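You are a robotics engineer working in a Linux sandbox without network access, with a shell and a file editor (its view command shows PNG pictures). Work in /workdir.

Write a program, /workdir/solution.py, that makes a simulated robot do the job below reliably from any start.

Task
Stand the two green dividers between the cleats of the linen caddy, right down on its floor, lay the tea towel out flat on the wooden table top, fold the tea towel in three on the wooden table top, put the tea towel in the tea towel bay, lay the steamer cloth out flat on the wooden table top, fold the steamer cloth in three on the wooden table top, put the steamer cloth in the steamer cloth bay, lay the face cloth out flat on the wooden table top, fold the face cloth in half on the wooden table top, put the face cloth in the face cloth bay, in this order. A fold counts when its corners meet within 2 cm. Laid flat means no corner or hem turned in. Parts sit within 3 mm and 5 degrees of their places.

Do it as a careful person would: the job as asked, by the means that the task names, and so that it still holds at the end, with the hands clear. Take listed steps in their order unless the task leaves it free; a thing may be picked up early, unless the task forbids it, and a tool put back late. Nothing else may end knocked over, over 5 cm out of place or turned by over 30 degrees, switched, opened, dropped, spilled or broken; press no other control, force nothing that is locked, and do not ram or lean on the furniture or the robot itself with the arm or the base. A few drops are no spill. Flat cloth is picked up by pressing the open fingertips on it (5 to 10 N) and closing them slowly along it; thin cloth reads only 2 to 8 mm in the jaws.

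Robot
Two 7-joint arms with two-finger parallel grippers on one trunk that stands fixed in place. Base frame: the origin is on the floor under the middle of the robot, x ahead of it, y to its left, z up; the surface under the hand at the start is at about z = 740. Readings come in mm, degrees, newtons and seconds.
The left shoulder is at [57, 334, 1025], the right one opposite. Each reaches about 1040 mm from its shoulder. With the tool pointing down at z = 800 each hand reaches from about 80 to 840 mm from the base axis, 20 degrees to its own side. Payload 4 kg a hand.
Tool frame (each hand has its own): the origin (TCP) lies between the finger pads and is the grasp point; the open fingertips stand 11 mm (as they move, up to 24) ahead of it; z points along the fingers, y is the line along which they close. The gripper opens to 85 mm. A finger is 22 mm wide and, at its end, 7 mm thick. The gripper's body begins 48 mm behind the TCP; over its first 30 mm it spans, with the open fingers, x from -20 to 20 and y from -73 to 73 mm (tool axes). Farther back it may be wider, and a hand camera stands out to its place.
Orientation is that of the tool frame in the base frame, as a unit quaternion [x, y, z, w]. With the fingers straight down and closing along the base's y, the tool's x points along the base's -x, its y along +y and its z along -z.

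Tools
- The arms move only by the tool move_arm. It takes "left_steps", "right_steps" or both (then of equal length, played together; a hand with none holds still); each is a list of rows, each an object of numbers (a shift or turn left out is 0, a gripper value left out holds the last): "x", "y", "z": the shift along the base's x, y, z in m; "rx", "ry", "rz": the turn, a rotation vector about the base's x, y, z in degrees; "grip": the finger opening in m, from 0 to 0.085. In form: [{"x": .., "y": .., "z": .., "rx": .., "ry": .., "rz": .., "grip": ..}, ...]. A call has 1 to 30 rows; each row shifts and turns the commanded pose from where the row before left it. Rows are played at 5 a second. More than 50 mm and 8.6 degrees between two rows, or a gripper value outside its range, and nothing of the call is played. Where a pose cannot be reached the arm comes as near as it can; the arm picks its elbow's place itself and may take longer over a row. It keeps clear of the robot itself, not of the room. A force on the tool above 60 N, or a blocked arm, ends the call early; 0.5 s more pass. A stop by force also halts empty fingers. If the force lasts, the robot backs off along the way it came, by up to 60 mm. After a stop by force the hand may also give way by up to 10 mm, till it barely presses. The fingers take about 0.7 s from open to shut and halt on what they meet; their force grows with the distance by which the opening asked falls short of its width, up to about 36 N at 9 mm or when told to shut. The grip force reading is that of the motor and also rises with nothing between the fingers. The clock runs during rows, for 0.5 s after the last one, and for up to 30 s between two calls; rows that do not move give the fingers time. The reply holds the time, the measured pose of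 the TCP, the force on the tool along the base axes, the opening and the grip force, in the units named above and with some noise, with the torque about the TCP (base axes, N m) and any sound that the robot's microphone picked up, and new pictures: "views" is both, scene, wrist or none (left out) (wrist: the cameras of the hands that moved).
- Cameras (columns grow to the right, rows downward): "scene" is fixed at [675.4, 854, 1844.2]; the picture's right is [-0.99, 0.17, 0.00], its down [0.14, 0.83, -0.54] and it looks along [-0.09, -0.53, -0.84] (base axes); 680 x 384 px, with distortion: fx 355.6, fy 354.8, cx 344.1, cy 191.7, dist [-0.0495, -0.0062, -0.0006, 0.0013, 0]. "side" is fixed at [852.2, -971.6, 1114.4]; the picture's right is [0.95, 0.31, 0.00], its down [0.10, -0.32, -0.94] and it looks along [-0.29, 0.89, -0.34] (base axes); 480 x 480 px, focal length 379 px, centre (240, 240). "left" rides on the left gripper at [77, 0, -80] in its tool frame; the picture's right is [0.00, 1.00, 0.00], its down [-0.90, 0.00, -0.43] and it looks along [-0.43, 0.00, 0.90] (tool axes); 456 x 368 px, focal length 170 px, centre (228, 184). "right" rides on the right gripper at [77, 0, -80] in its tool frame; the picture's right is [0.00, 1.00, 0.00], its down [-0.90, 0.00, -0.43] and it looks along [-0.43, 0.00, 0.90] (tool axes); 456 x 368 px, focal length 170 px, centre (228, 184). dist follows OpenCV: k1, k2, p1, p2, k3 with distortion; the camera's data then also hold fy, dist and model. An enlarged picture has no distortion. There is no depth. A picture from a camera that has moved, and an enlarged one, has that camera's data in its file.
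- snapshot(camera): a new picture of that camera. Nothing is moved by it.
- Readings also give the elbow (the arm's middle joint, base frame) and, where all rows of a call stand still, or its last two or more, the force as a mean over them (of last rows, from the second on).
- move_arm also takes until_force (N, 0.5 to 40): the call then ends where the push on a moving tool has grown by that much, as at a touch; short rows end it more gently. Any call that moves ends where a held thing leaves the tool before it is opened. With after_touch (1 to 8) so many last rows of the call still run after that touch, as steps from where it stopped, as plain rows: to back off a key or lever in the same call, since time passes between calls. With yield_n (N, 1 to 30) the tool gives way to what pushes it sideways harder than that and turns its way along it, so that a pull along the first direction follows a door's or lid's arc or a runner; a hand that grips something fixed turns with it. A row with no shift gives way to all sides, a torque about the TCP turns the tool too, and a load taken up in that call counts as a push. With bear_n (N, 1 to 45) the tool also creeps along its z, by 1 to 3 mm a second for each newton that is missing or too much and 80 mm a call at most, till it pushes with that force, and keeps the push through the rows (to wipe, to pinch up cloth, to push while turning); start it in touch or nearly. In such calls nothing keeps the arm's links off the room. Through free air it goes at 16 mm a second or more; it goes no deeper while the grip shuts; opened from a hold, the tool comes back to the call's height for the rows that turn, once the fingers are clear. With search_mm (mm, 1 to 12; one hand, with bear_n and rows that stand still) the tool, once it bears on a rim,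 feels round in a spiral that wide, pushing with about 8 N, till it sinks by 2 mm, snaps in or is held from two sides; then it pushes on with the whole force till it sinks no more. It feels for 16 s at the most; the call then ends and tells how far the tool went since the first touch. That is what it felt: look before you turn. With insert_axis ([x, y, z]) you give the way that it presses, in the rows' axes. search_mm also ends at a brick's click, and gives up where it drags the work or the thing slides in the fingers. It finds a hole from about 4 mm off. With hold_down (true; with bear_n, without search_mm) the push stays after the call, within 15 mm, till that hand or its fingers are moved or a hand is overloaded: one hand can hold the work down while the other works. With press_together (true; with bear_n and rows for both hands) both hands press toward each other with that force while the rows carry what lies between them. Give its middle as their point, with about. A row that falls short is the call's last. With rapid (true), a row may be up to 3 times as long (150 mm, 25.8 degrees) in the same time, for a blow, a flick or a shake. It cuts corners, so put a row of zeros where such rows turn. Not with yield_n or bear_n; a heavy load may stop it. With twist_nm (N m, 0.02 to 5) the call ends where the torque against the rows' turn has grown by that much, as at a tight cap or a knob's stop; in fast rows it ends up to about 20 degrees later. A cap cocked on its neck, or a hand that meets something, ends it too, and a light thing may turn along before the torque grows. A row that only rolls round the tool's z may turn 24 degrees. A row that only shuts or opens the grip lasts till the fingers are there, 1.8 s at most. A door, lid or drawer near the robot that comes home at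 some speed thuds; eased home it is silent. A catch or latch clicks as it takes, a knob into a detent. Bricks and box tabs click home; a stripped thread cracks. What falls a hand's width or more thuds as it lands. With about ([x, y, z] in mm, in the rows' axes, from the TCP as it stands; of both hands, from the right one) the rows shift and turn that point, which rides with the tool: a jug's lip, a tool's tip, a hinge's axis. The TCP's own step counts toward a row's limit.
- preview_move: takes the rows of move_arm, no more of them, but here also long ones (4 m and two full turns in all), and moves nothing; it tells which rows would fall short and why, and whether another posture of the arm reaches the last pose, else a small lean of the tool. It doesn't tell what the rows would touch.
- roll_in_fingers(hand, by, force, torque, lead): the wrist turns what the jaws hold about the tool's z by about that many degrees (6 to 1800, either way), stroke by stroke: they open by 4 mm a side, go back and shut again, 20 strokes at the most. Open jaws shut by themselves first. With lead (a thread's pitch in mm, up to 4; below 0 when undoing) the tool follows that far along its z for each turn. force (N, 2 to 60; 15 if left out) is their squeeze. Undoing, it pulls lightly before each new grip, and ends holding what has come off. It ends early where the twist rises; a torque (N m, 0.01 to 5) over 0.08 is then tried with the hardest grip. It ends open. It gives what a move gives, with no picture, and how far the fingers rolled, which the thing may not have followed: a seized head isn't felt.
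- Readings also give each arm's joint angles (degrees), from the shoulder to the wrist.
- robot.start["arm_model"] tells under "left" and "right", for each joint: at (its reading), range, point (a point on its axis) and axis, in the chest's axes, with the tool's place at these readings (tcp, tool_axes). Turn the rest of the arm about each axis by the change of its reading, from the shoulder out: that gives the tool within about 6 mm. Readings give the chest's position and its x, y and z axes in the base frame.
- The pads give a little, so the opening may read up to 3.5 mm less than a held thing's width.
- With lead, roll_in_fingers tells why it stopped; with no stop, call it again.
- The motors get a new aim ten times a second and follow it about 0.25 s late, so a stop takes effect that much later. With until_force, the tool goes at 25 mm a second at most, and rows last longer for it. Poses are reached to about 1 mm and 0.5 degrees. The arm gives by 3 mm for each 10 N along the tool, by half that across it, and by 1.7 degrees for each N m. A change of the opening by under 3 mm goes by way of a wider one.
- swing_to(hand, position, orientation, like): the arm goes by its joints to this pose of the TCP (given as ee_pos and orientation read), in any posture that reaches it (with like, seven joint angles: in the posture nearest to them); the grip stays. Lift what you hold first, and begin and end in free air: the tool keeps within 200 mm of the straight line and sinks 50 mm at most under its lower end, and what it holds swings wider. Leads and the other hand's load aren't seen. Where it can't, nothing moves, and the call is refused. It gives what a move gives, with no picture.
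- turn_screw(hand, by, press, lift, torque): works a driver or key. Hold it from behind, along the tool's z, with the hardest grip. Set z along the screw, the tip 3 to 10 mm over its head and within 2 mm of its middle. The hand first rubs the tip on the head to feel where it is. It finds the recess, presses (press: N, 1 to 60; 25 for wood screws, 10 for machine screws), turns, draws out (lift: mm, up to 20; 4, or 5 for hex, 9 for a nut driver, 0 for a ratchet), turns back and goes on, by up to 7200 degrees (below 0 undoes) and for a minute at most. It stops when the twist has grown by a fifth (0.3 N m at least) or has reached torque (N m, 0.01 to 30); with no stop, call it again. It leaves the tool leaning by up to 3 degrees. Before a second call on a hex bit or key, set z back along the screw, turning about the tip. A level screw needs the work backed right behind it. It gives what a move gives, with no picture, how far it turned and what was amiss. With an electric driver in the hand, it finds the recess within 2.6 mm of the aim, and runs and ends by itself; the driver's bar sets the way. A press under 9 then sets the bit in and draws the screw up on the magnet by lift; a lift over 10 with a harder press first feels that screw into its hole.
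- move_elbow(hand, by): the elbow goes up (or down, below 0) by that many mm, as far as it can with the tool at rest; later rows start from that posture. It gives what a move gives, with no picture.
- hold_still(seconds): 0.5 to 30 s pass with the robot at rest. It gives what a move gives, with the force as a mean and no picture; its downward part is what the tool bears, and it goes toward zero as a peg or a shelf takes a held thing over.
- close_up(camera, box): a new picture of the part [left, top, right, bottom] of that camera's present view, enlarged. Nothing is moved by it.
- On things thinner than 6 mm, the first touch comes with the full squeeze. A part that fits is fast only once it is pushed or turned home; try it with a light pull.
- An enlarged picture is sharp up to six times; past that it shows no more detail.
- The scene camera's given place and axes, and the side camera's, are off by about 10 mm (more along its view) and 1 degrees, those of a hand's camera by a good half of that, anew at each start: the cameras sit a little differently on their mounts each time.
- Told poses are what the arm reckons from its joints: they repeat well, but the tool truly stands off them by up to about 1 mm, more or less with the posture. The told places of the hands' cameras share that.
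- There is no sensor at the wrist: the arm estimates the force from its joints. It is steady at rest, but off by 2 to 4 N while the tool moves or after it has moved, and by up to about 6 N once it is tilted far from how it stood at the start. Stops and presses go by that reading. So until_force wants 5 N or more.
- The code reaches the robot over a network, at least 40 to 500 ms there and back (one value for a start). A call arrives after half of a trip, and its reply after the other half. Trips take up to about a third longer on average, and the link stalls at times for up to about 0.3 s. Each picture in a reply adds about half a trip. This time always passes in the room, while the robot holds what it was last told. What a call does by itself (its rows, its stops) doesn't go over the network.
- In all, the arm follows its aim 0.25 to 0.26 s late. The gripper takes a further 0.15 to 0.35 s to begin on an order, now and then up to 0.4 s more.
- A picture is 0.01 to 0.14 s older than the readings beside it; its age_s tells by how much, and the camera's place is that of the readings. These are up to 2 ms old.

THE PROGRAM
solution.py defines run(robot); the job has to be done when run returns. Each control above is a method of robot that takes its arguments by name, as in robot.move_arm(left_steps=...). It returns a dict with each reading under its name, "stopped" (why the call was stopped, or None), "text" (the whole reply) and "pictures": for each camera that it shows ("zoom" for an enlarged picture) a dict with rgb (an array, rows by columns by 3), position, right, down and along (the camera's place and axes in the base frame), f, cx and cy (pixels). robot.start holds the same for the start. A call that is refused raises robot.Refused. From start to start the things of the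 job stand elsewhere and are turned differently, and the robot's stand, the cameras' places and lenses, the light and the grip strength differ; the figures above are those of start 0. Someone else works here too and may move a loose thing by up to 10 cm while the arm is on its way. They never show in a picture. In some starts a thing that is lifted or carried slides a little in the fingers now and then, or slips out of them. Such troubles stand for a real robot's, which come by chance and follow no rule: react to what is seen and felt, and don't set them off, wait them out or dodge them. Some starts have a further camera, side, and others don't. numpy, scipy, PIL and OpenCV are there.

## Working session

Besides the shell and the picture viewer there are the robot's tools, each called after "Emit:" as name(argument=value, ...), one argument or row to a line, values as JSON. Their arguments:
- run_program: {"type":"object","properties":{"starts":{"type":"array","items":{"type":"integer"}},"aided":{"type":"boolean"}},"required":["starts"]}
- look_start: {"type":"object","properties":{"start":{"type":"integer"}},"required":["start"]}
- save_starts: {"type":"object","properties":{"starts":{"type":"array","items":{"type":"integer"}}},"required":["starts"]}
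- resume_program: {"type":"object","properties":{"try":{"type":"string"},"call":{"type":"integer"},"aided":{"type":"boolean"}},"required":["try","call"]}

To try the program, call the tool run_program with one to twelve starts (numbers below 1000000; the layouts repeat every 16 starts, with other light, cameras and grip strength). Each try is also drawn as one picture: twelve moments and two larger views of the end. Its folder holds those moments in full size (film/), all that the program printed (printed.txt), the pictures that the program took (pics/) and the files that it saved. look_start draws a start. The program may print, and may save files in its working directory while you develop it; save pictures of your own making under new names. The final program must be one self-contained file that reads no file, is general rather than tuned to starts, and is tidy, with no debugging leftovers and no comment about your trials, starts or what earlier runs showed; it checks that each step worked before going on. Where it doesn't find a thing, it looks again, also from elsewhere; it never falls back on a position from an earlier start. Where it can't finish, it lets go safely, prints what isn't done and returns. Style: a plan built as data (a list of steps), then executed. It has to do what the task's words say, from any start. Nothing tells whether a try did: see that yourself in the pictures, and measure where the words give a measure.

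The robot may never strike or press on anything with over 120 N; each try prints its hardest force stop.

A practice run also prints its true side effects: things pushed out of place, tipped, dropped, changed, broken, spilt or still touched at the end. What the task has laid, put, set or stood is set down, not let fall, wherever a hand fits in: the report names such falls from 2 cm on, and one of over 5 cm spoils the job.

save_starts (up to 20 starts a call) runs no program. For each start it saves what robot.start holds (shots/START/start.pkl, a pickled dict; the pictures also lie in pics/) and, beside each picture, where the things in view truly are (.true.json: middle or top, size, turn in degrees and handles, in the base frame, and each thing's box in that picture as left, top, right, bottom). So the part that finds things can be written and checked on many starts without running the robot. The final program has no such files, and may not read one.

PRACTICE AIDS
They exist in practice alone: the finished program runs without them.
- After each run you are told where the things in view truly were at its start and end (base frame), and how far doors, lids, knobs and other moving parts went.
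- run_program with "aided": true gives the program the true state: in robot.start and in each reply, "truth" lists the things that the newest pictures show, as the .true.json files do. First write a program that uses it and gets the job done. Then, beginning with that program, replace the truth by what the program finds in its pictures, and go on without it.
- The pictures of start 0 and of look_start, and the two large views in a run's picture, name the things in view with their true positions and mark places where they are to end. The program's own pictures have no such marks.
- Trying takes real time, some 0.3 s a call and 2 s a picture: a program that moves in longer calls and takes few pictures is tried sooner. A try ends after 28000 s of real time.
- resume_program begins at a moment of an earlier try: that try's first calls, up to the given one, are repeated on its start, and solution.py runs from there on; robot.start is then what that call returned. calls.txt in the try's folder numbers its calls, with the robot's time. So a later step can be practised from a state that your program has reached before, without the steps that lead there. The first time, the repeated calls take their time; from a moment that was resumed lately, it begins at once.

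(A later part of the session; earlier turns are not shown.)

Emit:
run_program(
  starts=[140,141,142,143,144,145,146,147,148,149,150,151],
  aided=true,
)

```text
start 140: the program ran to its end; ended at 335 s after 308 calls; force stops 0; side effects: none; picture: runs/050_start140/film.png
truly, at the start (base frame, mm): caddy divider middle [500.0, 235.0, 761.0], turned -41.0 degrees; caddy divider middle [514.0, 47.0, 761.0], turned 6.0 degrees; tea towel middle [434.0, 511.0, 754.0], its own corners [[380.0, 633.0, 752.0], [349.0, 571.0, 744.0], [565.0, 404.0, 746.0], [565.0, 483.0, 741.0]], 29% lying open; wooden table top top [651.0, 250.0, 740.0], turned -90.0 degrees; tea towel bay top [434.0, -160.0, 746.0], turned -90.0 degrees; steamer cloth middle [704.0, 533.0, 754.0], its own corners [[633.0, 580.0, 741.0], [685.0, 458.0, 742.0], [772.0, 465.0, 741.0], [691.0, 650.0, 741.0]], 36% lying open; steamer cloth bay top [588.0, -160.0, 746.0], turned -90.0 degrees; face cloth middle [792.0, 263.0, 758.0], its own corners [[708.0, 308.0, 743.0], [746.0, 214.0, 743.0], [930.0, 203.0, 743.0], [810.0, 356.0, 743.0]], 37% lying open; face cloth bay top [738.0, -160.0, 746.0], turned -90.0 degrees; orange t-shirt middle [455.0, -544.0, 777.0], its own corners (two of the hem, then the upper outer ends) [[385.0, -546.0, 747.0], [446.0, -547.0, 746.0], [485.0, -641.0, 746.0], [398.0, -466.0, 751.0]], the middle of its top edge [540.0, -543.0, 748.0], 19% lying open; washing basket middle [553.0, -555.0, 777.0], turned -90.0 degrees; orange t-shirt middle [657.0, -563.0, 778.0], its own corners (two of the hem, then the upper outer ends) [[641.0, -606.0, 746.0], [644.0, -540.0, 746.0], [640.0, -473.0, 746.0], [696.0, -621.0, 746.0]], the middle of its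 top edge [661.0, -526.0, 793.0], 18% lying open
truly, at the end (base frame, mm): caddy divider middle [500.0, 235.0, 761.0], turned -41.0 degrees; caddy divider middle [650.0, -159.0, 767.0], turned 90.0 degrees; tea towel middle [434.0, 511.0, 754.0], its own corners [[380.0, 633.0, 752.0], [349.0, 571.0, 744.0], [565.0, 404.0, 746.0], [565.0, 483.0, 741.0]], 29% lying open; wooden table top top [651.0, 250.0, 740.0], turned -90.0 degrees; tea towel bay top [431.0, -159.0, 746.0], turned -90.0 degrees; steamer cloth middle [704.0, 533.0, 754.0], its own corners [[633.0, 580.0, 741.0], [685.0, 458.0, 742.0], [772.0, 465.0, 741.0], [691.0, 650.0, 741.0]], 36% lying open; steamer cloth bay top [584.0, -159.0, 746.0], turned -90.0 degrees; face cloth middle [792.0, 263.0, 758.0], its own corners [[708.0, 308.0, 743.0], [746.0, 214.0, 743.0], [930.0, 203.0, 743.0], [810.0, 356.0, 743.0]], 37% lying open; face cloth bay top [734.0, -159.0, 746.0], turned -90.0 degrees
sd!!!!!!!!

start 141: the program ran to its end; ended at 389 s after 179 calls; force stops 0; side effects: none; picture: runs/050_start141/film.png
truly, at the start (base frame, mm): caddy divider middle [454.0, 80.0, 761.0], turned 8.0 degrees; caddy divider middle [485.0, -13.0, 761.0], turned -6.0 degrees; tea towel middle [366.0, 446.0, 756.0], its own corners [[348.0, 567.0, 756.0], [299.0, 521.0, 741.0], [483.0, 382.0, 742.0], [366.0, 420.0, 769.0]], 23% lying open; wooden table top top [601.0, 200.0, 740.0], turned -90.0 degrees; tea towel bay top [384.0, -210.0, 746.0], turned -90.0 degrees; steamer cloth middle [637.0, 481.0, 758.0], its own corners [[610.0, 534.0, 741.0], [598.0, 427.0, 741.0], [681.0, 400.0, 741.0], [688.0, 586.0, 741.0]], 30% lying open; steamer cloth bay top [538.0, -210.0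, 746.0], turned -90.0 degrees; face cloth middle [680.0, 220.0, 759.0], its own corners [[611.0, 290.0, 743.0], [625.0, 191.0, 743.0], [776.0, 112.0, 743.0], [718.0, 311.0, 744.0]], 37% lying open; face cloth bay top [688.0, -210.0, 746.0], turned -90.0 degrees; orange t-shirt middle [405.0, -594.0, 777.0], its own corners (two of the hem, then the upper outer ends) [[335.0, -596.0, 747.0], [396.0, -597.0, 746.0], [435.0, -691.0, 746.0], [348.0, -516.0, 751.0]], the middle of its top edge [490.0, -593.0, 748.0], 19% lying open; washing basket middle [503.0, -605.0, 777.0], turned -90.0 degrees; orange t-shirt middle [607.0, -613.0, 778.0], its own corners (two of the hem, then the upper outer ends) [[591.0, -656.0, 746.0], [594.0, -590.0, 746.0], [590.0, -523.0, 746.0], [646.0, -671.0, 746.0]], the middle of its top edge [611.0, -576.0, 793.0], 18% lying open; linen caddy middle [534.0, -210.0, 762.0], turned -90.0 degrees
truly, at the end (base frame, mm): caddy divider middle [468.0, -210.0, 767.0], turned 90.0 degrees; caddy divider middle [598.0, -210.0, 767.0], turned 90.0 degrees; tea towel middle [366.0, 446.0, 756.0], its own corners [[348.0, 567.0, 756.0], [299.0, 521.0, 741.0], [483.0, 382.0, 742.0], [366.0, 420.0, 769.0]], 23% lying open; wooden table top top [601.0, 200.0, 740.0], turned -90.0 degrees; tea towel bay top [379.0, -210.0, 746.0], turned -90.0 degrees; steamer cloth middle [637.0, 481.0, 758.0], its own corners [[610.0, 534.0, 741.0], [598.0, 427.0, 741.0], [681.0, 400.0, 741.0], [688.0, 586.0, 741.0]], 30% lying open; steamer cloth bay top [532.0, -210.0, 746.0], turned -90.0 degrees; face cloth middle [674.0, -211.0, 753.0], its own corners [[732.0, -335.0, 749.0], [732.0, -330.0, 755.0], [730.0, -87.0, 754.0], [730.0, -89.0, 749.0]], 52% lying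 open; face cloth bay top [682.0, -209.0, 746.0], turned -90.0 degrees; linen caddy middle [529.0, -210.0, 762.0], turned -90.0 degrees; orange t-shirt middle [607.0, -613.0, 778.0], its own corners (two of the hem, then the upper outer ends) [[591.0, -656.0, 746.0], [594.0, -590.0, 746.0], [590.0, -523.0, 746.0], [646.0, -671.0, 746.0]], the middle of its top edge [611.0, -576.0, 793.0], 18% lying open
sdd!!LFP

start 142: the program ran to its end; ended at 488 s after 252 calls; force stops 0; side effects: none; picture: runs/050_start142/film.png
truly, at the start (base frame, mm): caddy divider middle [515.0, -4.0, 761.0], turned -176.0 degrees; caddy divider middle [586.0, -50.0, 761.0], turned 0.0 degrees; tea towel middle [423.0, 342.0, 756.0], its own corners [[369.0, 454.0, 755.0], [334.0, 393.0, 742.0], [563.0, 266.0, 742.0], [434.0, 321.0, 775.0]], 24% lying open; wooden table top top [651.0, 150.0, 740.0], turned -90.0 degrees; tea towel bay top [434.0, -260.0, 746.0], turned -90.0 degrees; steamer cloth middle [668.0, 436.0, 753.0], its own corners [[638.0, 492.0, 741.0], [665.0, 386.0, 741.0], [679.0, 342.0, 741.0], [723.0, 536.0, 741.0]], 28% lying open; steamer cloth bay top [588.0, -260.0, 746.0], turned -90.0 degrees; face cloth middle [781.0, 214.0, 759.0], its own corners [[692.0, 258.0, 743.0], [736.0, 168.0, 744.0], [908.0, 144.0, 743.0], [787.0, 315.0, 744.0]], 38% lying open; face cloth bay top [738.0, -260.0, 746.0], turned -90.0 degrees; linen caddy middle [584.0, -260.0, 762.0], turned -90.0 degrees
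truly, at the end (base frame, mm): caddy divider middle [517.0, -257.0, 767.0], turned -90.0 degrees; caddy divider middle [647.0, -257.0, 767.0], turned 90.0 degrees; tea towel middle [423.0, 342.0, 756.0], its own corners [[369.0, 454.0, 755.0], [334.0, 393.0, 742.0], [563.0, 266.0, 742.0], [434.0, 321.0, 775.0]], 24% lying open; wooden table top top [651.0, 150.0, 740.0], turned -90.0 degrees; tea towel bay top [428.0, -258.0, 746.0], turned -90.0 degrees; steamer cloth middle [668.0, 436.0, 753.0], its own corners [[638.0, 492.0, 741.0], [665.0, 386.0, 741.0], [679.0, 342.0, 741.0], [723.0, 536.0, 741.0]], 28% lying open; steamer cloth bay top [581.0, -257.0, 746.0], turned -90.0 degrees; face cloth middle [745.0, -248.0, 753.0], its own corners [[808.0, -365.0, 768.0], [808.0, -361.0, 749.0], [784.0, -117.0, 749.0], [789.0, -127.0, 754.0]], 50% lying open; face cloth bay top [731.0, -257.0, 746.0], turned -90.0 degrees; linen caddy middle [578.0, -257.0, 762.0], turned -90.0 degrees; orange t-shirt middle [657.0, -663.0, 778.0], its own corners (two of the hem, then the upper outer ends) [[641.0, -706.0, 746.0], [644.0, -640.0, 746.0], [640.0, -573.0, 746.0], [696.0, -721.0, 746.0]], the middle of its top edge [661.0, -626.0, 793.0], 18% lying open
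sddLFP

start 143: the program ran to its end; ended at 459 s after 254 calls; force stops 0; side effects: none; picture: runs/050_start143/film.png
truly, at the start (base frame, mm): caddy divider middle [436.0, 73.0, 761.0], turned -10.0 degrees; caddy divider middle [492.0, -73.0, 761.0], turned -1.0 degrees; tea towel middle [362.0, 328.0, 757.0], its own corners [[328.0, 446.0, 755.0], [295.0, 399.0, 743.0], [491.0, 223.0, 741.0], [373.0, 329.0, 770.0]], 27% lying open; wooden table top top [601.0, 150.0, 740.0], turned -90.0 degrees; tea towel bay top [384.0, -260.0, 746.0], turned -90.0 degrees; steamer cloth middle [633.0, 397.0, 759.0], its own corners [[542.0, 402.0, 761.0], [622.0, 352.0, 741.0], [646.0, 341.0, 760.0], [654.0, 508.0, 741.0]], 27% lying open; steamer cloth bay top [538.0, -260.0, 746.0], turned -90.0 degrees; face cloth middle [731.0, 175.0, 757.0], its own corners [[670.0, 249.0, 743.0], [695.0, 127.0, 743.0], [823.0, 72.0, 743.0], [778.0, 263.0, 744.0]], 35% lying open; face cloth bay top [688.0, -260.0, 746.0], turned -90.0 degrees; linen caddy middle [534.0, -260.0, 762.0], turned -90.0 degrees
truly, at the end (base frame, mm): caddy divider middle [469.0, -259.0, 767.0], turned 90.0 degrees; caddy divider middle [599.0, -259.0, 767.0], turned 90.0 degrees; tea towel middle [564.0, 634.0, 751.0], its own corners [[351.0, 638.0, 741.0], [482.0, 668.0, 741.0], [746.0, 546.0, 742.0], [613.0, 568.0, 741.0]], 45% lying open; wooden table top top [601.0, 150.0, 740.0], turned -90.0 degrees; tea towel bay top [380.0, -260.0, 746.0], turned -90.0 degrees; steamer cloth middle [633.0, 397.0, 759.0], its own corners [[542.0, 402.0, 761.0], [622.0, 352.0, 741.0], [646.0, 341.0, 760.0], [654.0, 508.0, 741.0]], 27% lying open; steamer cloth bay top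 [533.0, -260.0, 746.0], turned -90.0 degrees; face cloth middle [491.0, 75.0, 746.0], its own corners [[645.0, -16.0, 745.0], [404.0, -26.0, 747.0], [396.0, 217.0, 743.0], [428.0, 33.0, 761.0]], 62% lying open; face cloth bay top [683.0, -260.0, 746.0], turned -90.0 degrees; linen caddy middle [530.0, -260.0, 762.0], turned -90.0 degrees
sd!d!!

start 144: the program ran to its end; ended at 365 s after 168 calls; force stops 0; side effects: none; picture: runs/050_start144/film.png
truly, at the start (base frame, mm): caddy divider middle [584.0, 6.0, 761.0], turned 3.0 degrees; caddy divider middle [542.0, -59.0, 761.0], turned -1.0 degrees; tea towel middle [402.0, 385.0, 756.0], its own corners [[360.0, 509.0, 759.0], [326.0, 453.0, 741.0], [536.0, 284.0, 741.0], [403.0, 390.0, 768.0]], 26% lying open; wooden table top top [651.0, 150.0, 740.0], turned -90.0 degrees; tea towel bay top [434.0, -260.0, 746.0], turned -90.0 degrees; steamer cloth middle [671.0, 411.0, 756.0], its own corners [[641.0, 472.0, 743.0], [671.0, 373.0, 741.0], [701.0, 314.0, 741.0], [711.0, 525.0, 741.0]], 32% lying open; steamer cloth bay top [588.0, -260.0, 746.0], turned -90.0 degrees; face cloth middle [764.0, 107.0, 757.0], its own corners [[705.0, 182.0, 743.0], [727.0, 60.0, 743.0], [847.0, 4.0, 743.0], [809.0, 192.0, 744.0]], 34% lying open; face cloth bay top [738.0, -260.0, 746.0], turned -90.0 degrees; linen caddy middle [584.0, -260.0, 762.0], turned -90.0 degrees
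truly, at the end (base frame, mm): caddy divider middle [517.0, -259.0, 767.0], turned 90.0 degrees; caddy divider middle [647.0, -259.0, 767.0], turned 90.0 degrees; tea towel middle [402.0, 385.0, 756.0], its own corners [[360.0, 509.0, 759.0], [326.0, 453.0, 741.0], [536.0, 284.0, 741.0], [403.0, 390.0, 768.0]], 26% lying open; wooden table top top [651.0, 150.0, 740.0], turned -90.0 degrees; tea towel bay top [428.0, -260.0, 746.0], turned -90.0 degrees; steamer cloth middle [671.0, 411.0, 756.0], its own corners [[641.0, 472.0, 743.0], [671.0, 373.0, 741.0], [701.0, 314.0, 741.0], [711.0, 525.0, 741.0]], 32% lying open; steamer cloth bay top [582.0, -259.0, 746.0], turned -90.0 degrees; face cloth middle [722.0, -260.0, 752.0], its own corners [[773.0, -132.0, 753.0], [781.0, -380.0, 758.0], [777.0, -387.0, 751.0], [778.0, -139.0, 749.0]], 53% lying open; face cloth bay top [732.0, -259.0, 746.0], turned -90.0 degrees; linen caddy middle [578.0, -259.0, 762.0], turned -90.0 degrees; orange t-shirt middle [657.0, -663.0, 778.0], its own corners (two of the hem, then the upper outer ends) [[641.0, -706.0, 746.0], [644.0, -640.0, 746.0], [640.0, -573.0, 746.0], [696.0, -721.0, 746.0]], the middle of its top edge [661.0, -626.0, 793.0], 18% lying open
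sddLFP

start 145: the program ran to its end; ended at 444 s after 217 calls; force stops 0; side effects: none; picture: runs/050_start145/film.png
truly, at the start (base frame, mm): caddy divider middle [426.0, 251.0, 761.0], turned -7.0 degrees; caddy divider middle [562.0, 132.0, 761.0], turned 7.0 degrees; tea towel middle [367.0, 515.0, 755.0], its own corners [[320.0, 645.0, 767.0], [302.0, 588.0, 742.0], [484.0, 471.0, 741.0], [397.0, 474.0, 757.0]], 25% lying open; wooden table top top [601.0, 300.0, 740.0], turned -90.0 degrees; tea towel bay top [384.0, -110.0, 746.0], turned -90.0 degrees; steamer cloth middle [616.0, 584.0, 759.0], its own corners [[567.0, 629.0, 741.0], [621.0, 532.0, 741.0], [577.0, 552.0, 796.0], [621.0, 700.0, 741.0]], 25% lying open; steamer cloth bay top [538.0, -110.0, 746.0], turned -90.0 degrees; face cloth middle [761.0, 302.0, 759.0], its own corners [[675.0, 337.0, 743.0], [718.0, 263.0, 744.0], [882.0, 239.0, 743.0], [752.0, 400.0, 745.0]], 37% lying open; face cloth bay top [688.0, -110.0, 746.0], turned -90.0 degrees; linen caddy middle [534.0, -110.0, 762.0], turned -90.0 degrees
truly, at the end (base frame, mm): caddy divider middle [467.0, -109.0, 767.0], turned 90.0 degrees; caddy divider middle [597.0, -109.0, 767.0], turned 90.0 degrees; tea towel middle [367.0, 515.0, 755.0], its own corners [[320.0, 645.0, 767.0], [302.0, 588.0, 742.0], [484.0, 471.0, 741.0], [397.0, 474.0, 757.0]], 25% lying open; wooden table top top [601.0, 300.0, 740.0], turned -90.0 degrees; tea towel bay top [378.0, -110.0, 746.0], turned -90.0 degrees; steamer cloth middle [616.0, 584.0, 759.0], its own corners [[567.0, 629.0, 741.0], [621.0, 532.0, 741.0], [577.0, 552.0, 796.0], [621.0, 700.0, 741.0]], 25% lying open; steamer cloth bay top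 [532.0, -109.0, 746.0], turned -90.0 degrees; face cloth middle [698.0, -105.0, 753.0], its own corners [[737.0, 24.0, 749.0], [758.0, -221.0, 760.0], [752.0, -227.0, 760.0], [744.0, 16.0, 759.0]], 49% lying open; face cloth bay top [682.0, -109.0, 746.0], turned -90.0 degrees; linen caddy middle [528.0, -109.0, 762.0], turned -90.0 degrees; orange t-shirt middle [607.0, -513.0, 778.0], its own corners (two of the hem, then the upper outer ends) [[591.0, -556.0, 746.0], [594.0, -490.0, 746.0], [590.0, -423.0, 746.0], [646.0, -571.0, 746.0]], the middle of its top edge [611.0, -476.0, 793.0], 18% lying open
sdd!LFP

start 146: the program ran to its end; ended at 315 s after 184 calls; force stops 0; side effects: none; picture: runs/050_start146/film.png
truly, at the start (base frame, mm): caddy divider middle [420.0, 173.0, 761.0], turned 34.0 degrees; caddy divider middle [408.0, 49.0, 761.0], turned 4.0 degrees; tea towel middle [320.0, 447.0, 756.0], its own corners [[240.0, 563.0, 764.0], [222.0, 504.0, 741.0], [462.0, 391.0, 741.0], [444.0, 418.0, 741.0]], 27% lying open; wooden table top top [551.0, 250.0, 740.0], turned -90.0 degrees; tea towel bay top [334.0, -160.0, 746.0], turned -90.0 degrees; steamer cloth middle [622.0, 489.0, 755.0], its own corners [[607.0, 542.0, 741.0], [587.0, 440.0, 748.0], [626.0, 411.0, 748.0], [686.0, 595.0, 741.0]], 32% lying open; steamer cloth bay top [488.0, -160.0, 746.0], turned -90.0 degrees; face cloth middle [654.0, 217.0, 760.0], its own corners [[580.0, 281.0, 743.0], [602.0, 180.0, 743.0], [777.0, 137.0, 743.0], [698.0, 306.0, 744.0]], 34% lying open; face cloth bay top [638.0, -160.0, 746.0], turned -90.0 degrees; linen caddy middle [484.0, -160.0, 762.0], turned -90.0 degrees
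truly, at the end (base frame, mm): caddy divider middle [417.0, -158.0, 767.0], turned 90.0 degrees; caddy divider middle [547.0, -157.0, 767.0], turned 90.0 degrees; tea towel middle [322.0, 447.0, 756.0], its own corners [[240.0, 563.0, 764.0], [222.0, 504.0, 741.0], [465.0, 408.0, 741.0], [448.0, 424.0, 741.0]], 27% lying open; wooden table top top [551.0, 250.0, 740.0], turned -90.0 degrees; tea towel bay top [328.0, -159.0, 746.0], turned -90.0 degrees; steamer cloth middle [622.0, 489.0, 755.0], its own corners [[607.0, 542.0, 741.0], [587.0, 440.0, 748.0], [626.0, 411.0, 748.0], [686.0, 595.0, 741.0]], 32% lying open; steamer cloth bay top [481.0, -158.0, 746.0], turned -90.0 degrees; face cloth middle [629.0, -157.0, 753.0], its own corners [[680.0, -284.0, 757.0], [693.0, -38.0, 753.0], [689.0, -34.0, 749.0], [678.0, -283.0, 749.0]], 52% lying open; face cloth bay top [631.0, -158.0, 746.0], turned -90.0 degrees; linen caddy middle [478.0, -158.0, 762.0], turned -90.0 degrees; orange t-shirt middle [557.0, -563.0, 778.0], its own corners (two of the hem, then the upper outer ends) [[541.0, -606.0, 746.0], [544.0, -540.0, 746.0], [540.0, -473.0, 746.0], [596.0, -621.0, 746.0]], the middle of its top edge [561.0, -526.0, 793.0], 18% lying open
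sdd!LFP

start 147: the program ran to its end; ended at 436 s after 250 calls; force stops 0; side effects: none; picture: runs/050_start147/film.png
truly, at the start (base frame, mm): caddy divider middle [476.0, 71.0, 761.0], turned 150.0 degrees; caddy divider middle [514.0, -41.0, 761.0], turned 2.0 degrees; tea towel middle [415.0, 406.0, 758.0], its own corners [[346.0, 520.0, 757.0], [331.0, 460.0, 741.0], [543.0, 317.0, 741.0], [433.0, 394.0, 783.0]], 24% lying open; wooden table top top [651.0, 150.0, 740.0], turned -90.0 degrees; tea towel bay top [435.0, -260.0, 746.0], turned -90.0 degrees; steamer cloth middle [718.0, 440.0, 759.0], its own corners [[654.0, 492.0, 741.0], [718.0, 381.0, 741.0], [682.0, 395.0, 765.0], [717.0, 546.0, 741.0]], 25% lying open; steamer cloth bay top [588.0, -260.0, 746.0], turned -90.0 degrees; face cloth middle [782.0, 155.0, 759.0], its own corners [[708.0, 220.0, 743.0], [729.0, 123.0, 743.0], [881.0, 51.0, 743.0], [809.0, 252.0, 744.0]], 38% lying open; face cloth bay top [738.0, -260.0, 746.0], turned -90.0 degrees
truly, at the end (base frame, mm): caddy divider middle [517.0, -257.0, 767.0], turned 90.0 degrees; caddy divider middle [647.0, -256.0, 767.0], turned 90.0 degrees; tea towel middle [415.0, 406.0, 758.0], its own corners [[346.0, 520.0, 757.0], [331.0, 460.0, 741.0], [543.0, 317.0, 741.0], [433.0, 394.0, 783.0]], 24% lying open; wooden table top top [651.0, 150.0, 740.0], turned -90.0 degrees; tea towel bay top [428.0, -256.0, 746.0], turned -90.0 degrees; steamer cloth middle [718.0, 440.0, 759.0], its own corners [[654.0, 492.0, 741.0], [718.0, 381.0, 741.0], [682.0, 395.0, 765.0], [717.0, 546.0, 741.0]], 25% lying open; steamer cloth bay top [582.0, -257.0, 746.0], turned -90.0 degrees; face cloth middle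 [484.0, 93.0, 747.0], its own corners [[569.0, 203.0, 743.0], [532.0, -34.0, 743.0], [533.0, -25.0, 749.0], [527.0, 214.0, 747.0]], 53% lying open; face cloth bay top [732.0, -257.0, 746.0], turned -90.0 degrees; linen caddy middle [578.0, -257.0, 762.0], turned -90.0 degrees
sddL!

start 148: the program ran to its end; ended at 440 s after 235 calls; force stops 0; side effects: none; picture: runs/050_start148/film.png
truly, at the start (base frame, mm): caddy divider middle [580.0, 105.0, 761.0], turned 67.0 degrees; caddy divider middle [509.0, -76.0, 761.0], turned 1.0 degrees; tea towel middle [465.0, 367.0, 755.0], its own corners [[434.0, 487.0, 753.0], [397.0, 436.0, 743.0], [597.0, 297.0, 741.0], [467.0, 351.0, 744.0]], 25% lying open; wooden table top top [651.0, 150.0, 740.0], turned -90.0 degrees; tea towel bay top [434.0, -260.0, 746.0], turned -90.0 degrees; steamer cloth middle [714.0, 398.0, 761.0], its own corners [[652.0, 428.0, 741.0], [705.0, 347.0, 741.0], [689.0, 361.0, 795.0], [735.0, 491.0, 741.0]], 22% lying open; steamer cloth bay top [588.0, -260.0, 746.0], turned -90.0 degrees; face cloth middle [828.0, 183.0, 759.0], its own corners [[763.0, 253.0, 743.0], [771.0, 155.0, 744.0], [916.0, 70.0, 743.0], [868.0, 277.0, 745.0]], 38% lying open; face cloth bay top [738.0, -260.0, 746.0], turned -90.0 degrees; linen caddy middle [584.0, -260.0, 762.0], turned -90.0 degrees
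truly, at the end (base frame, mm): caddy divider middle [516.0, -259.0, 767.0], turned 90.0 degrees; caddy divider middle [646.0, -259.0, 767.0], turned 90.0 degrees; tea towel middle [465.0, 367.0, 755.0], its own corners [[434.0, 487.0, 753.0], [397.0, 436.0, 743.0], [597.0, 297.0, 741.0], [467.0, 351.0, 744.0]], 25% lying open; wooden table top top [651.0, 150.0, 740.0], turned -90.0 degrees; tea towel bay top [427.0, -259.0, 746.0], turned -90.0 degrees; steamer cloth middle [714.0, 398.0, 761.0], its own corners [[652.0, 428.0, 741.0], [705.0, 347.0, 741.0], [689.0, 361.0, 795.0], [735.0, 491.0, 741.0]], 22% lying open; steamer cloth bay top [581.0, -259.0, 746.0], turned -90.0 degrees; face cloth middle [472.0, 92.0, 746.0], its own corners [[515.0, -38.0, 748.0], [539.0, 209.0, 746.0], [531.0, 218.0, 743.0], [517.0, -30.0, 743.0]], 52% lying open; face cloth bay top [731.0, -259.0, 746.0], turned -90.0 degrees; linen caddy middle [577.0, -259.0, 762.0], turned -90.0 degrees
sdd!!!L

start 149: the program ran to its end; ended at 375 s after 187 calls; force stops 0; side effects: none; picture: runs/050_start149/film.png
truly, at the start (base frame, mm): caddy divider middle [547.0, 46.0, 761.0], turned -5.0 degrees; caddy divider middle [498.0, -22.0, 761.0], turned -3.0 degrees; tea towel middle [363.0, 430.0, 756.0], its own corners [[322.0, 560.0, 759.0], [284.0, 508.0, 744.0], [470.0, 331.0, 748.0], [470.0, 354.0, 741.0]], 26% lying open; wooden table top top [601.0, 200.0, 740.0], turned -90.0 degrees; tea towel bay top [384.0, -210.0, 746.0], turned -90.0 degrees; steamer cloth middle [640.0, 528.0, 758.0], its own corners [[587.0, 549.0, 741.0], [645.0, 464.0, 741.0], [691.0, 495.0, 741.0], [610.0, 642.0, 741.0]], 29% lying open; steamer cloth bay top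 [538.0, -210.0, 746.0], turned -90.0 degrees; face cloth middle [668.0, 241.0, 757.0], its own corners [[565.0, 260.0, 743.0], [632.0, 195.0, 751.0], [805.0, 211.0, 743.0], [634.0, 334.0, 744.0]], 39% lying open; face cloth bay top [688.0, -210.0, 746.0], turned -90.0 degrees; orange t-shirt middle [405.0, -594.0, 777.0], its own corners (two of the hem, then the upper outer ends) [[335.0, -596.0, 747.0], [396.0, -597.0, 746.0], [435.0, -691.0, 746.0], [348.0, -516.0, 751.0]], the middle of its top edge [490.0, -593.0, 748.0], 19% lying open; washing basket middle [503.0, -605.0, 777.0], turned -90.0 degrees; orange t-shirt middle [607.0, -613.0, 778.0], its own corners (two of the hem, then the upper outer ends) [[591.0, -656.0, 746.0], [594.0, -590.0, 746.0], [590.0, -523.0, 746.0], [646.0, -671.0, 746.0]], the middle of its top edge [611.0, -576.0, 793.0], 18% lying open; linen caddy middle [534.0, -210.0, 762.0], turned -90.0 degrees
truly, at the end (base frame, mm): caddy divider middle [469.0, -213.0, 767.0], turned 90.0 degrees; caddy divider middle [599.0, -213.0, 767.0], turned 90.0 degrees; tea towel middle [363.0, 430.0, 756.0], its own corners [[322.0, 560.0, 759.0], [284.0, 508.0, 744.0], [470.0, 331.0, 748.0], [470.0, 354.0, 741.0]], 26% lying open; wooden table top top [601.0, 200.0, 740.0], turned -90.0 degrees; tea towel bay top [380.0, -212.0, 746.0], turned -90.0 degrees; steamer cloth middle [640.0, 528.0, 758.0], its own corners [[587.0, 549.0, 741.0], [645.0, 464.0, 741.0], [691.0, 495.0, 741.0], [610.0, 642.0, 741.0]], 29% lying open; steamer cloth bay top [534.0, -212.0, 746.0], turned -90.0 degrees; face cloth middle [682.0, -215.0, 752.0], its own corners [[739.0, -92.0, 754.0], [728.0, -339.0, 757.0], [742.0, -339.0, 751.0], [736.0, -91.0, 749.0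]], 53% lying open; face cloth bay top [684.0, -213.0, 746.0], turned -90.0 degrees; linen caddy middle [530.0, -212.0, 762.0], turned -90.0 degrees; orange t-shirt middle [607.0, -613.0, 778.0], its own corners (two of the hem, then the upper outer ends) [[591.0, -656.0, 746.0], [594.0, -590.0, 746.0], [590.0, -523.0, 746.0], [646.0, -671.0, 746.0]], the middle of its top edge [611.0, -576.0, 793.0], 18% lying open
sd!dLFP

start 150: the program ran to its end; ended at 455 s after 253 calls; force stops 0; side effects: none; picture: runs/050_start150/film.png
truly, at the start (base frame, mm): caddy divider middle [638.0, 50.0, 761.0], turned 29.0 degrees; caddy divider middle [594.0, -53.0, 761.0], turned 1.0 degrees; tea towel middle [397.0, 398.0, 758.0], its own corners [[362.0, 526.0, 764.0], [331.0, 480.0, 742.0], [524.0, 283.0, 741.0], [468.0, 286.0, 745.0]], 23% lying open; wooden table top top [651.0, 150.0, 740.0], turned -90.0 degrees; tea towel bay top [434.0, -260.0, 746.0], turned -90.0 degrees; steamer cloth middle [640.0, 405.0, 754.0], its own corners [[609.0, 462.0, 743.0], [598.0, 364.0, 744.0], [661.0, 293.0, 741.0], [700.0, 517.0, 741.0]], 36% lying open; steamer cloth bay top [588.0, -260.0, 746.0], turned -90.0 degrees; face cloth middle [801.0, 165.0, 759.0], its own corners [[695.0, 177.0, 743.0], [785.0, 100.0, 748.0], [938.0, 113.0, 745.0], [796.0, 267.0, 744.0]], 38% lying open; face cloth bay top [738.0, -260.0, 746.0], turned -90.0 degrees; linen caddy middle [584.0, -260.0, 762.0], turned -90.0 degrees
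truly, at the end (base frame, mm): caddy divider middle [519.0, -259.0, 767.0], turned 90.0 degrees; caddy divider middle [649.0, -260.0, 767.0], turned 90.0 degrees; tea towel middle [397.0, 398.0, 758.0], its own corners [[362.0, 526.0, 764.0], [331.0, 480.0, 742.0], [524.0, 283.0, 741.0], [468.0, 286.0, 745.0]], 23% lying open; wooden table top top [651.0, 150.0, 740.0], turned -90.0 degrees; tea towel bay top [430.0, -260.0, 746.0], turned -90.0 degrees; steamer cloth middle [640.0, 405.0, 754.0], its own corners [[609.0, 462.0, 743.0], [598.0, 364.0, 744.0], [661.0, 293.0, 741.0], [700.0, 517.0, 741.0]], 36% lying open; steamer cloth bay top [583.0, -260.0, 746.0], turned -90.0 degrees; face cloth middle [580.0, 99.0, 750.0], its own corners [[617.0, -50.0, 745.0], [660.0, 191.0, 756.0], [656.0, 207.0, 743.0], [606.0, 47.0, 743.0]], 51% lying open; face cloth bay top [733.0, -260.0, 746.0], turned -90.0 degrees; linen caddy middle [580.0, -260.0, 762.0], turned -90.0 degrees; orange t-shirt middle [455.0, -644.0, 777.0], its own corners (two of the hem, then the upper outer ends) [[385.0, -646.0, 747.0], [446.0, -647.0, 746.0], [485.0, -741.0, 746.0], [398.0, -566.0, 751.0]], the middle of its top edge [540.0, -643.0, 748.0], 19% lying open; washing basket middle [553.0, -655.0, 777.0], turned -90.0 degrees; orange t-shirt middle [657.0, -663.0, 778.0], its own corners (two of the hem, then the upper outer ends) [[641.0, -706.0, 746.0], [644.0, -640.0, 746.0], [640.0, -573.0, 746.0], [696.0, -721.0, 746.0]], the middle of its top edge [661.0, -626.0, 793.0], 18% lying open
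sdd!L!!!!

start 151: the program ran to its end; ended at 495 s after 253 calls; force stops 0; side effects: none; picture: runs/050_start151/film.png
truly, at the start (base frame, mm): caddy divider middle [504.0, 109.0, 761.0], turned -173.0 degrees; caddy divider middle [558.0, -17.0, 761.0], turned -5.0 degrees; tea towel middle [406.0, 363.0, 757.0], its own corners [[392.0, 504.0, 767.0], [369.0, 453.0, 741.0], [503.0, 223.0, 741.0], [414.0, 363.0, 771.0]], 26% lying open; wooden table top top [651.0, 150.0, 740.0], turned -90.0 degrees; tea towel bay top [434.0, -260.0, 746.0], turned -90.0 degrees; steamer cloth middle [706.0, 446.0, 756.0], its own corners [[651.0, 488.0, 741.0], [715.0, 391.0, 741.0], [674.0, 430.0, 771.0], [670.0, 555.0, 741.0]], 26% lying open; steamer cloth bay top [588.0, -260.0, 746.0], turned -90.0 degrees; face cloth middle [773.0, 215.0, 759.0], its own corners [[691.0, 268.0, 743.0], [725.0, 174.0, 743.0], [896.0, 134.0, 743.0], [789.0, 313.0, 744.0]], 38% lying open; face cloth bay top [738.0, -260.0, 746.0], turned -90.0 degrees; linen caddy middle [584.0, -260.0, 762.0], turned -90.0 degrees
truly, at the end (base frame, mm): caddy divider middle [518.0, -257.0, 767.0], turned -90.0 degrees; caddy divider middle [649.0, -257.0, 767.0], turned 90.0 degrees; tea towel middle [616.0, 637.0, 746.0], its own corners [[413.0, 671.0, 741.0], [452.0, 600.0, 741.0], [810.0, 560.0, 741.0], [640.0, 624.0, 766.0]], 55% lying open; wooden table top top [651.0, 150.0, 740.0], turned -90.0 degrees; tea towel bay top [430.0, -258.0, 746.0], turned -90.0 degrees; steamer cloth middle [706.0, 446.0, 756.0], its own corners [[651.0, 488.0, 741.0], [715.0, 391.0, 741.0], [674.0, 430.0, 771.0], [670.0, 555.0, 741.0]], 26% lying open; steamer cloth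 bay top [583.0, -257.0, 746.0], turned -90.0 degrees; face cloth middle [667.0, 94.0, 755.0], its own corners [[607.0, 85.0, 743.0], [585.0, 77.0, 743.0], [739.0, 160.0, 757.0], [680.0, 160.0, 752.0]], 36% lying open; face cloth bay top [733.0, -257.0, 746.0], turned -90.0 degrees; linen caddy middle [580.0, -257.0, 762.0], turned -90.0 degrees
sdd!!LF!
```

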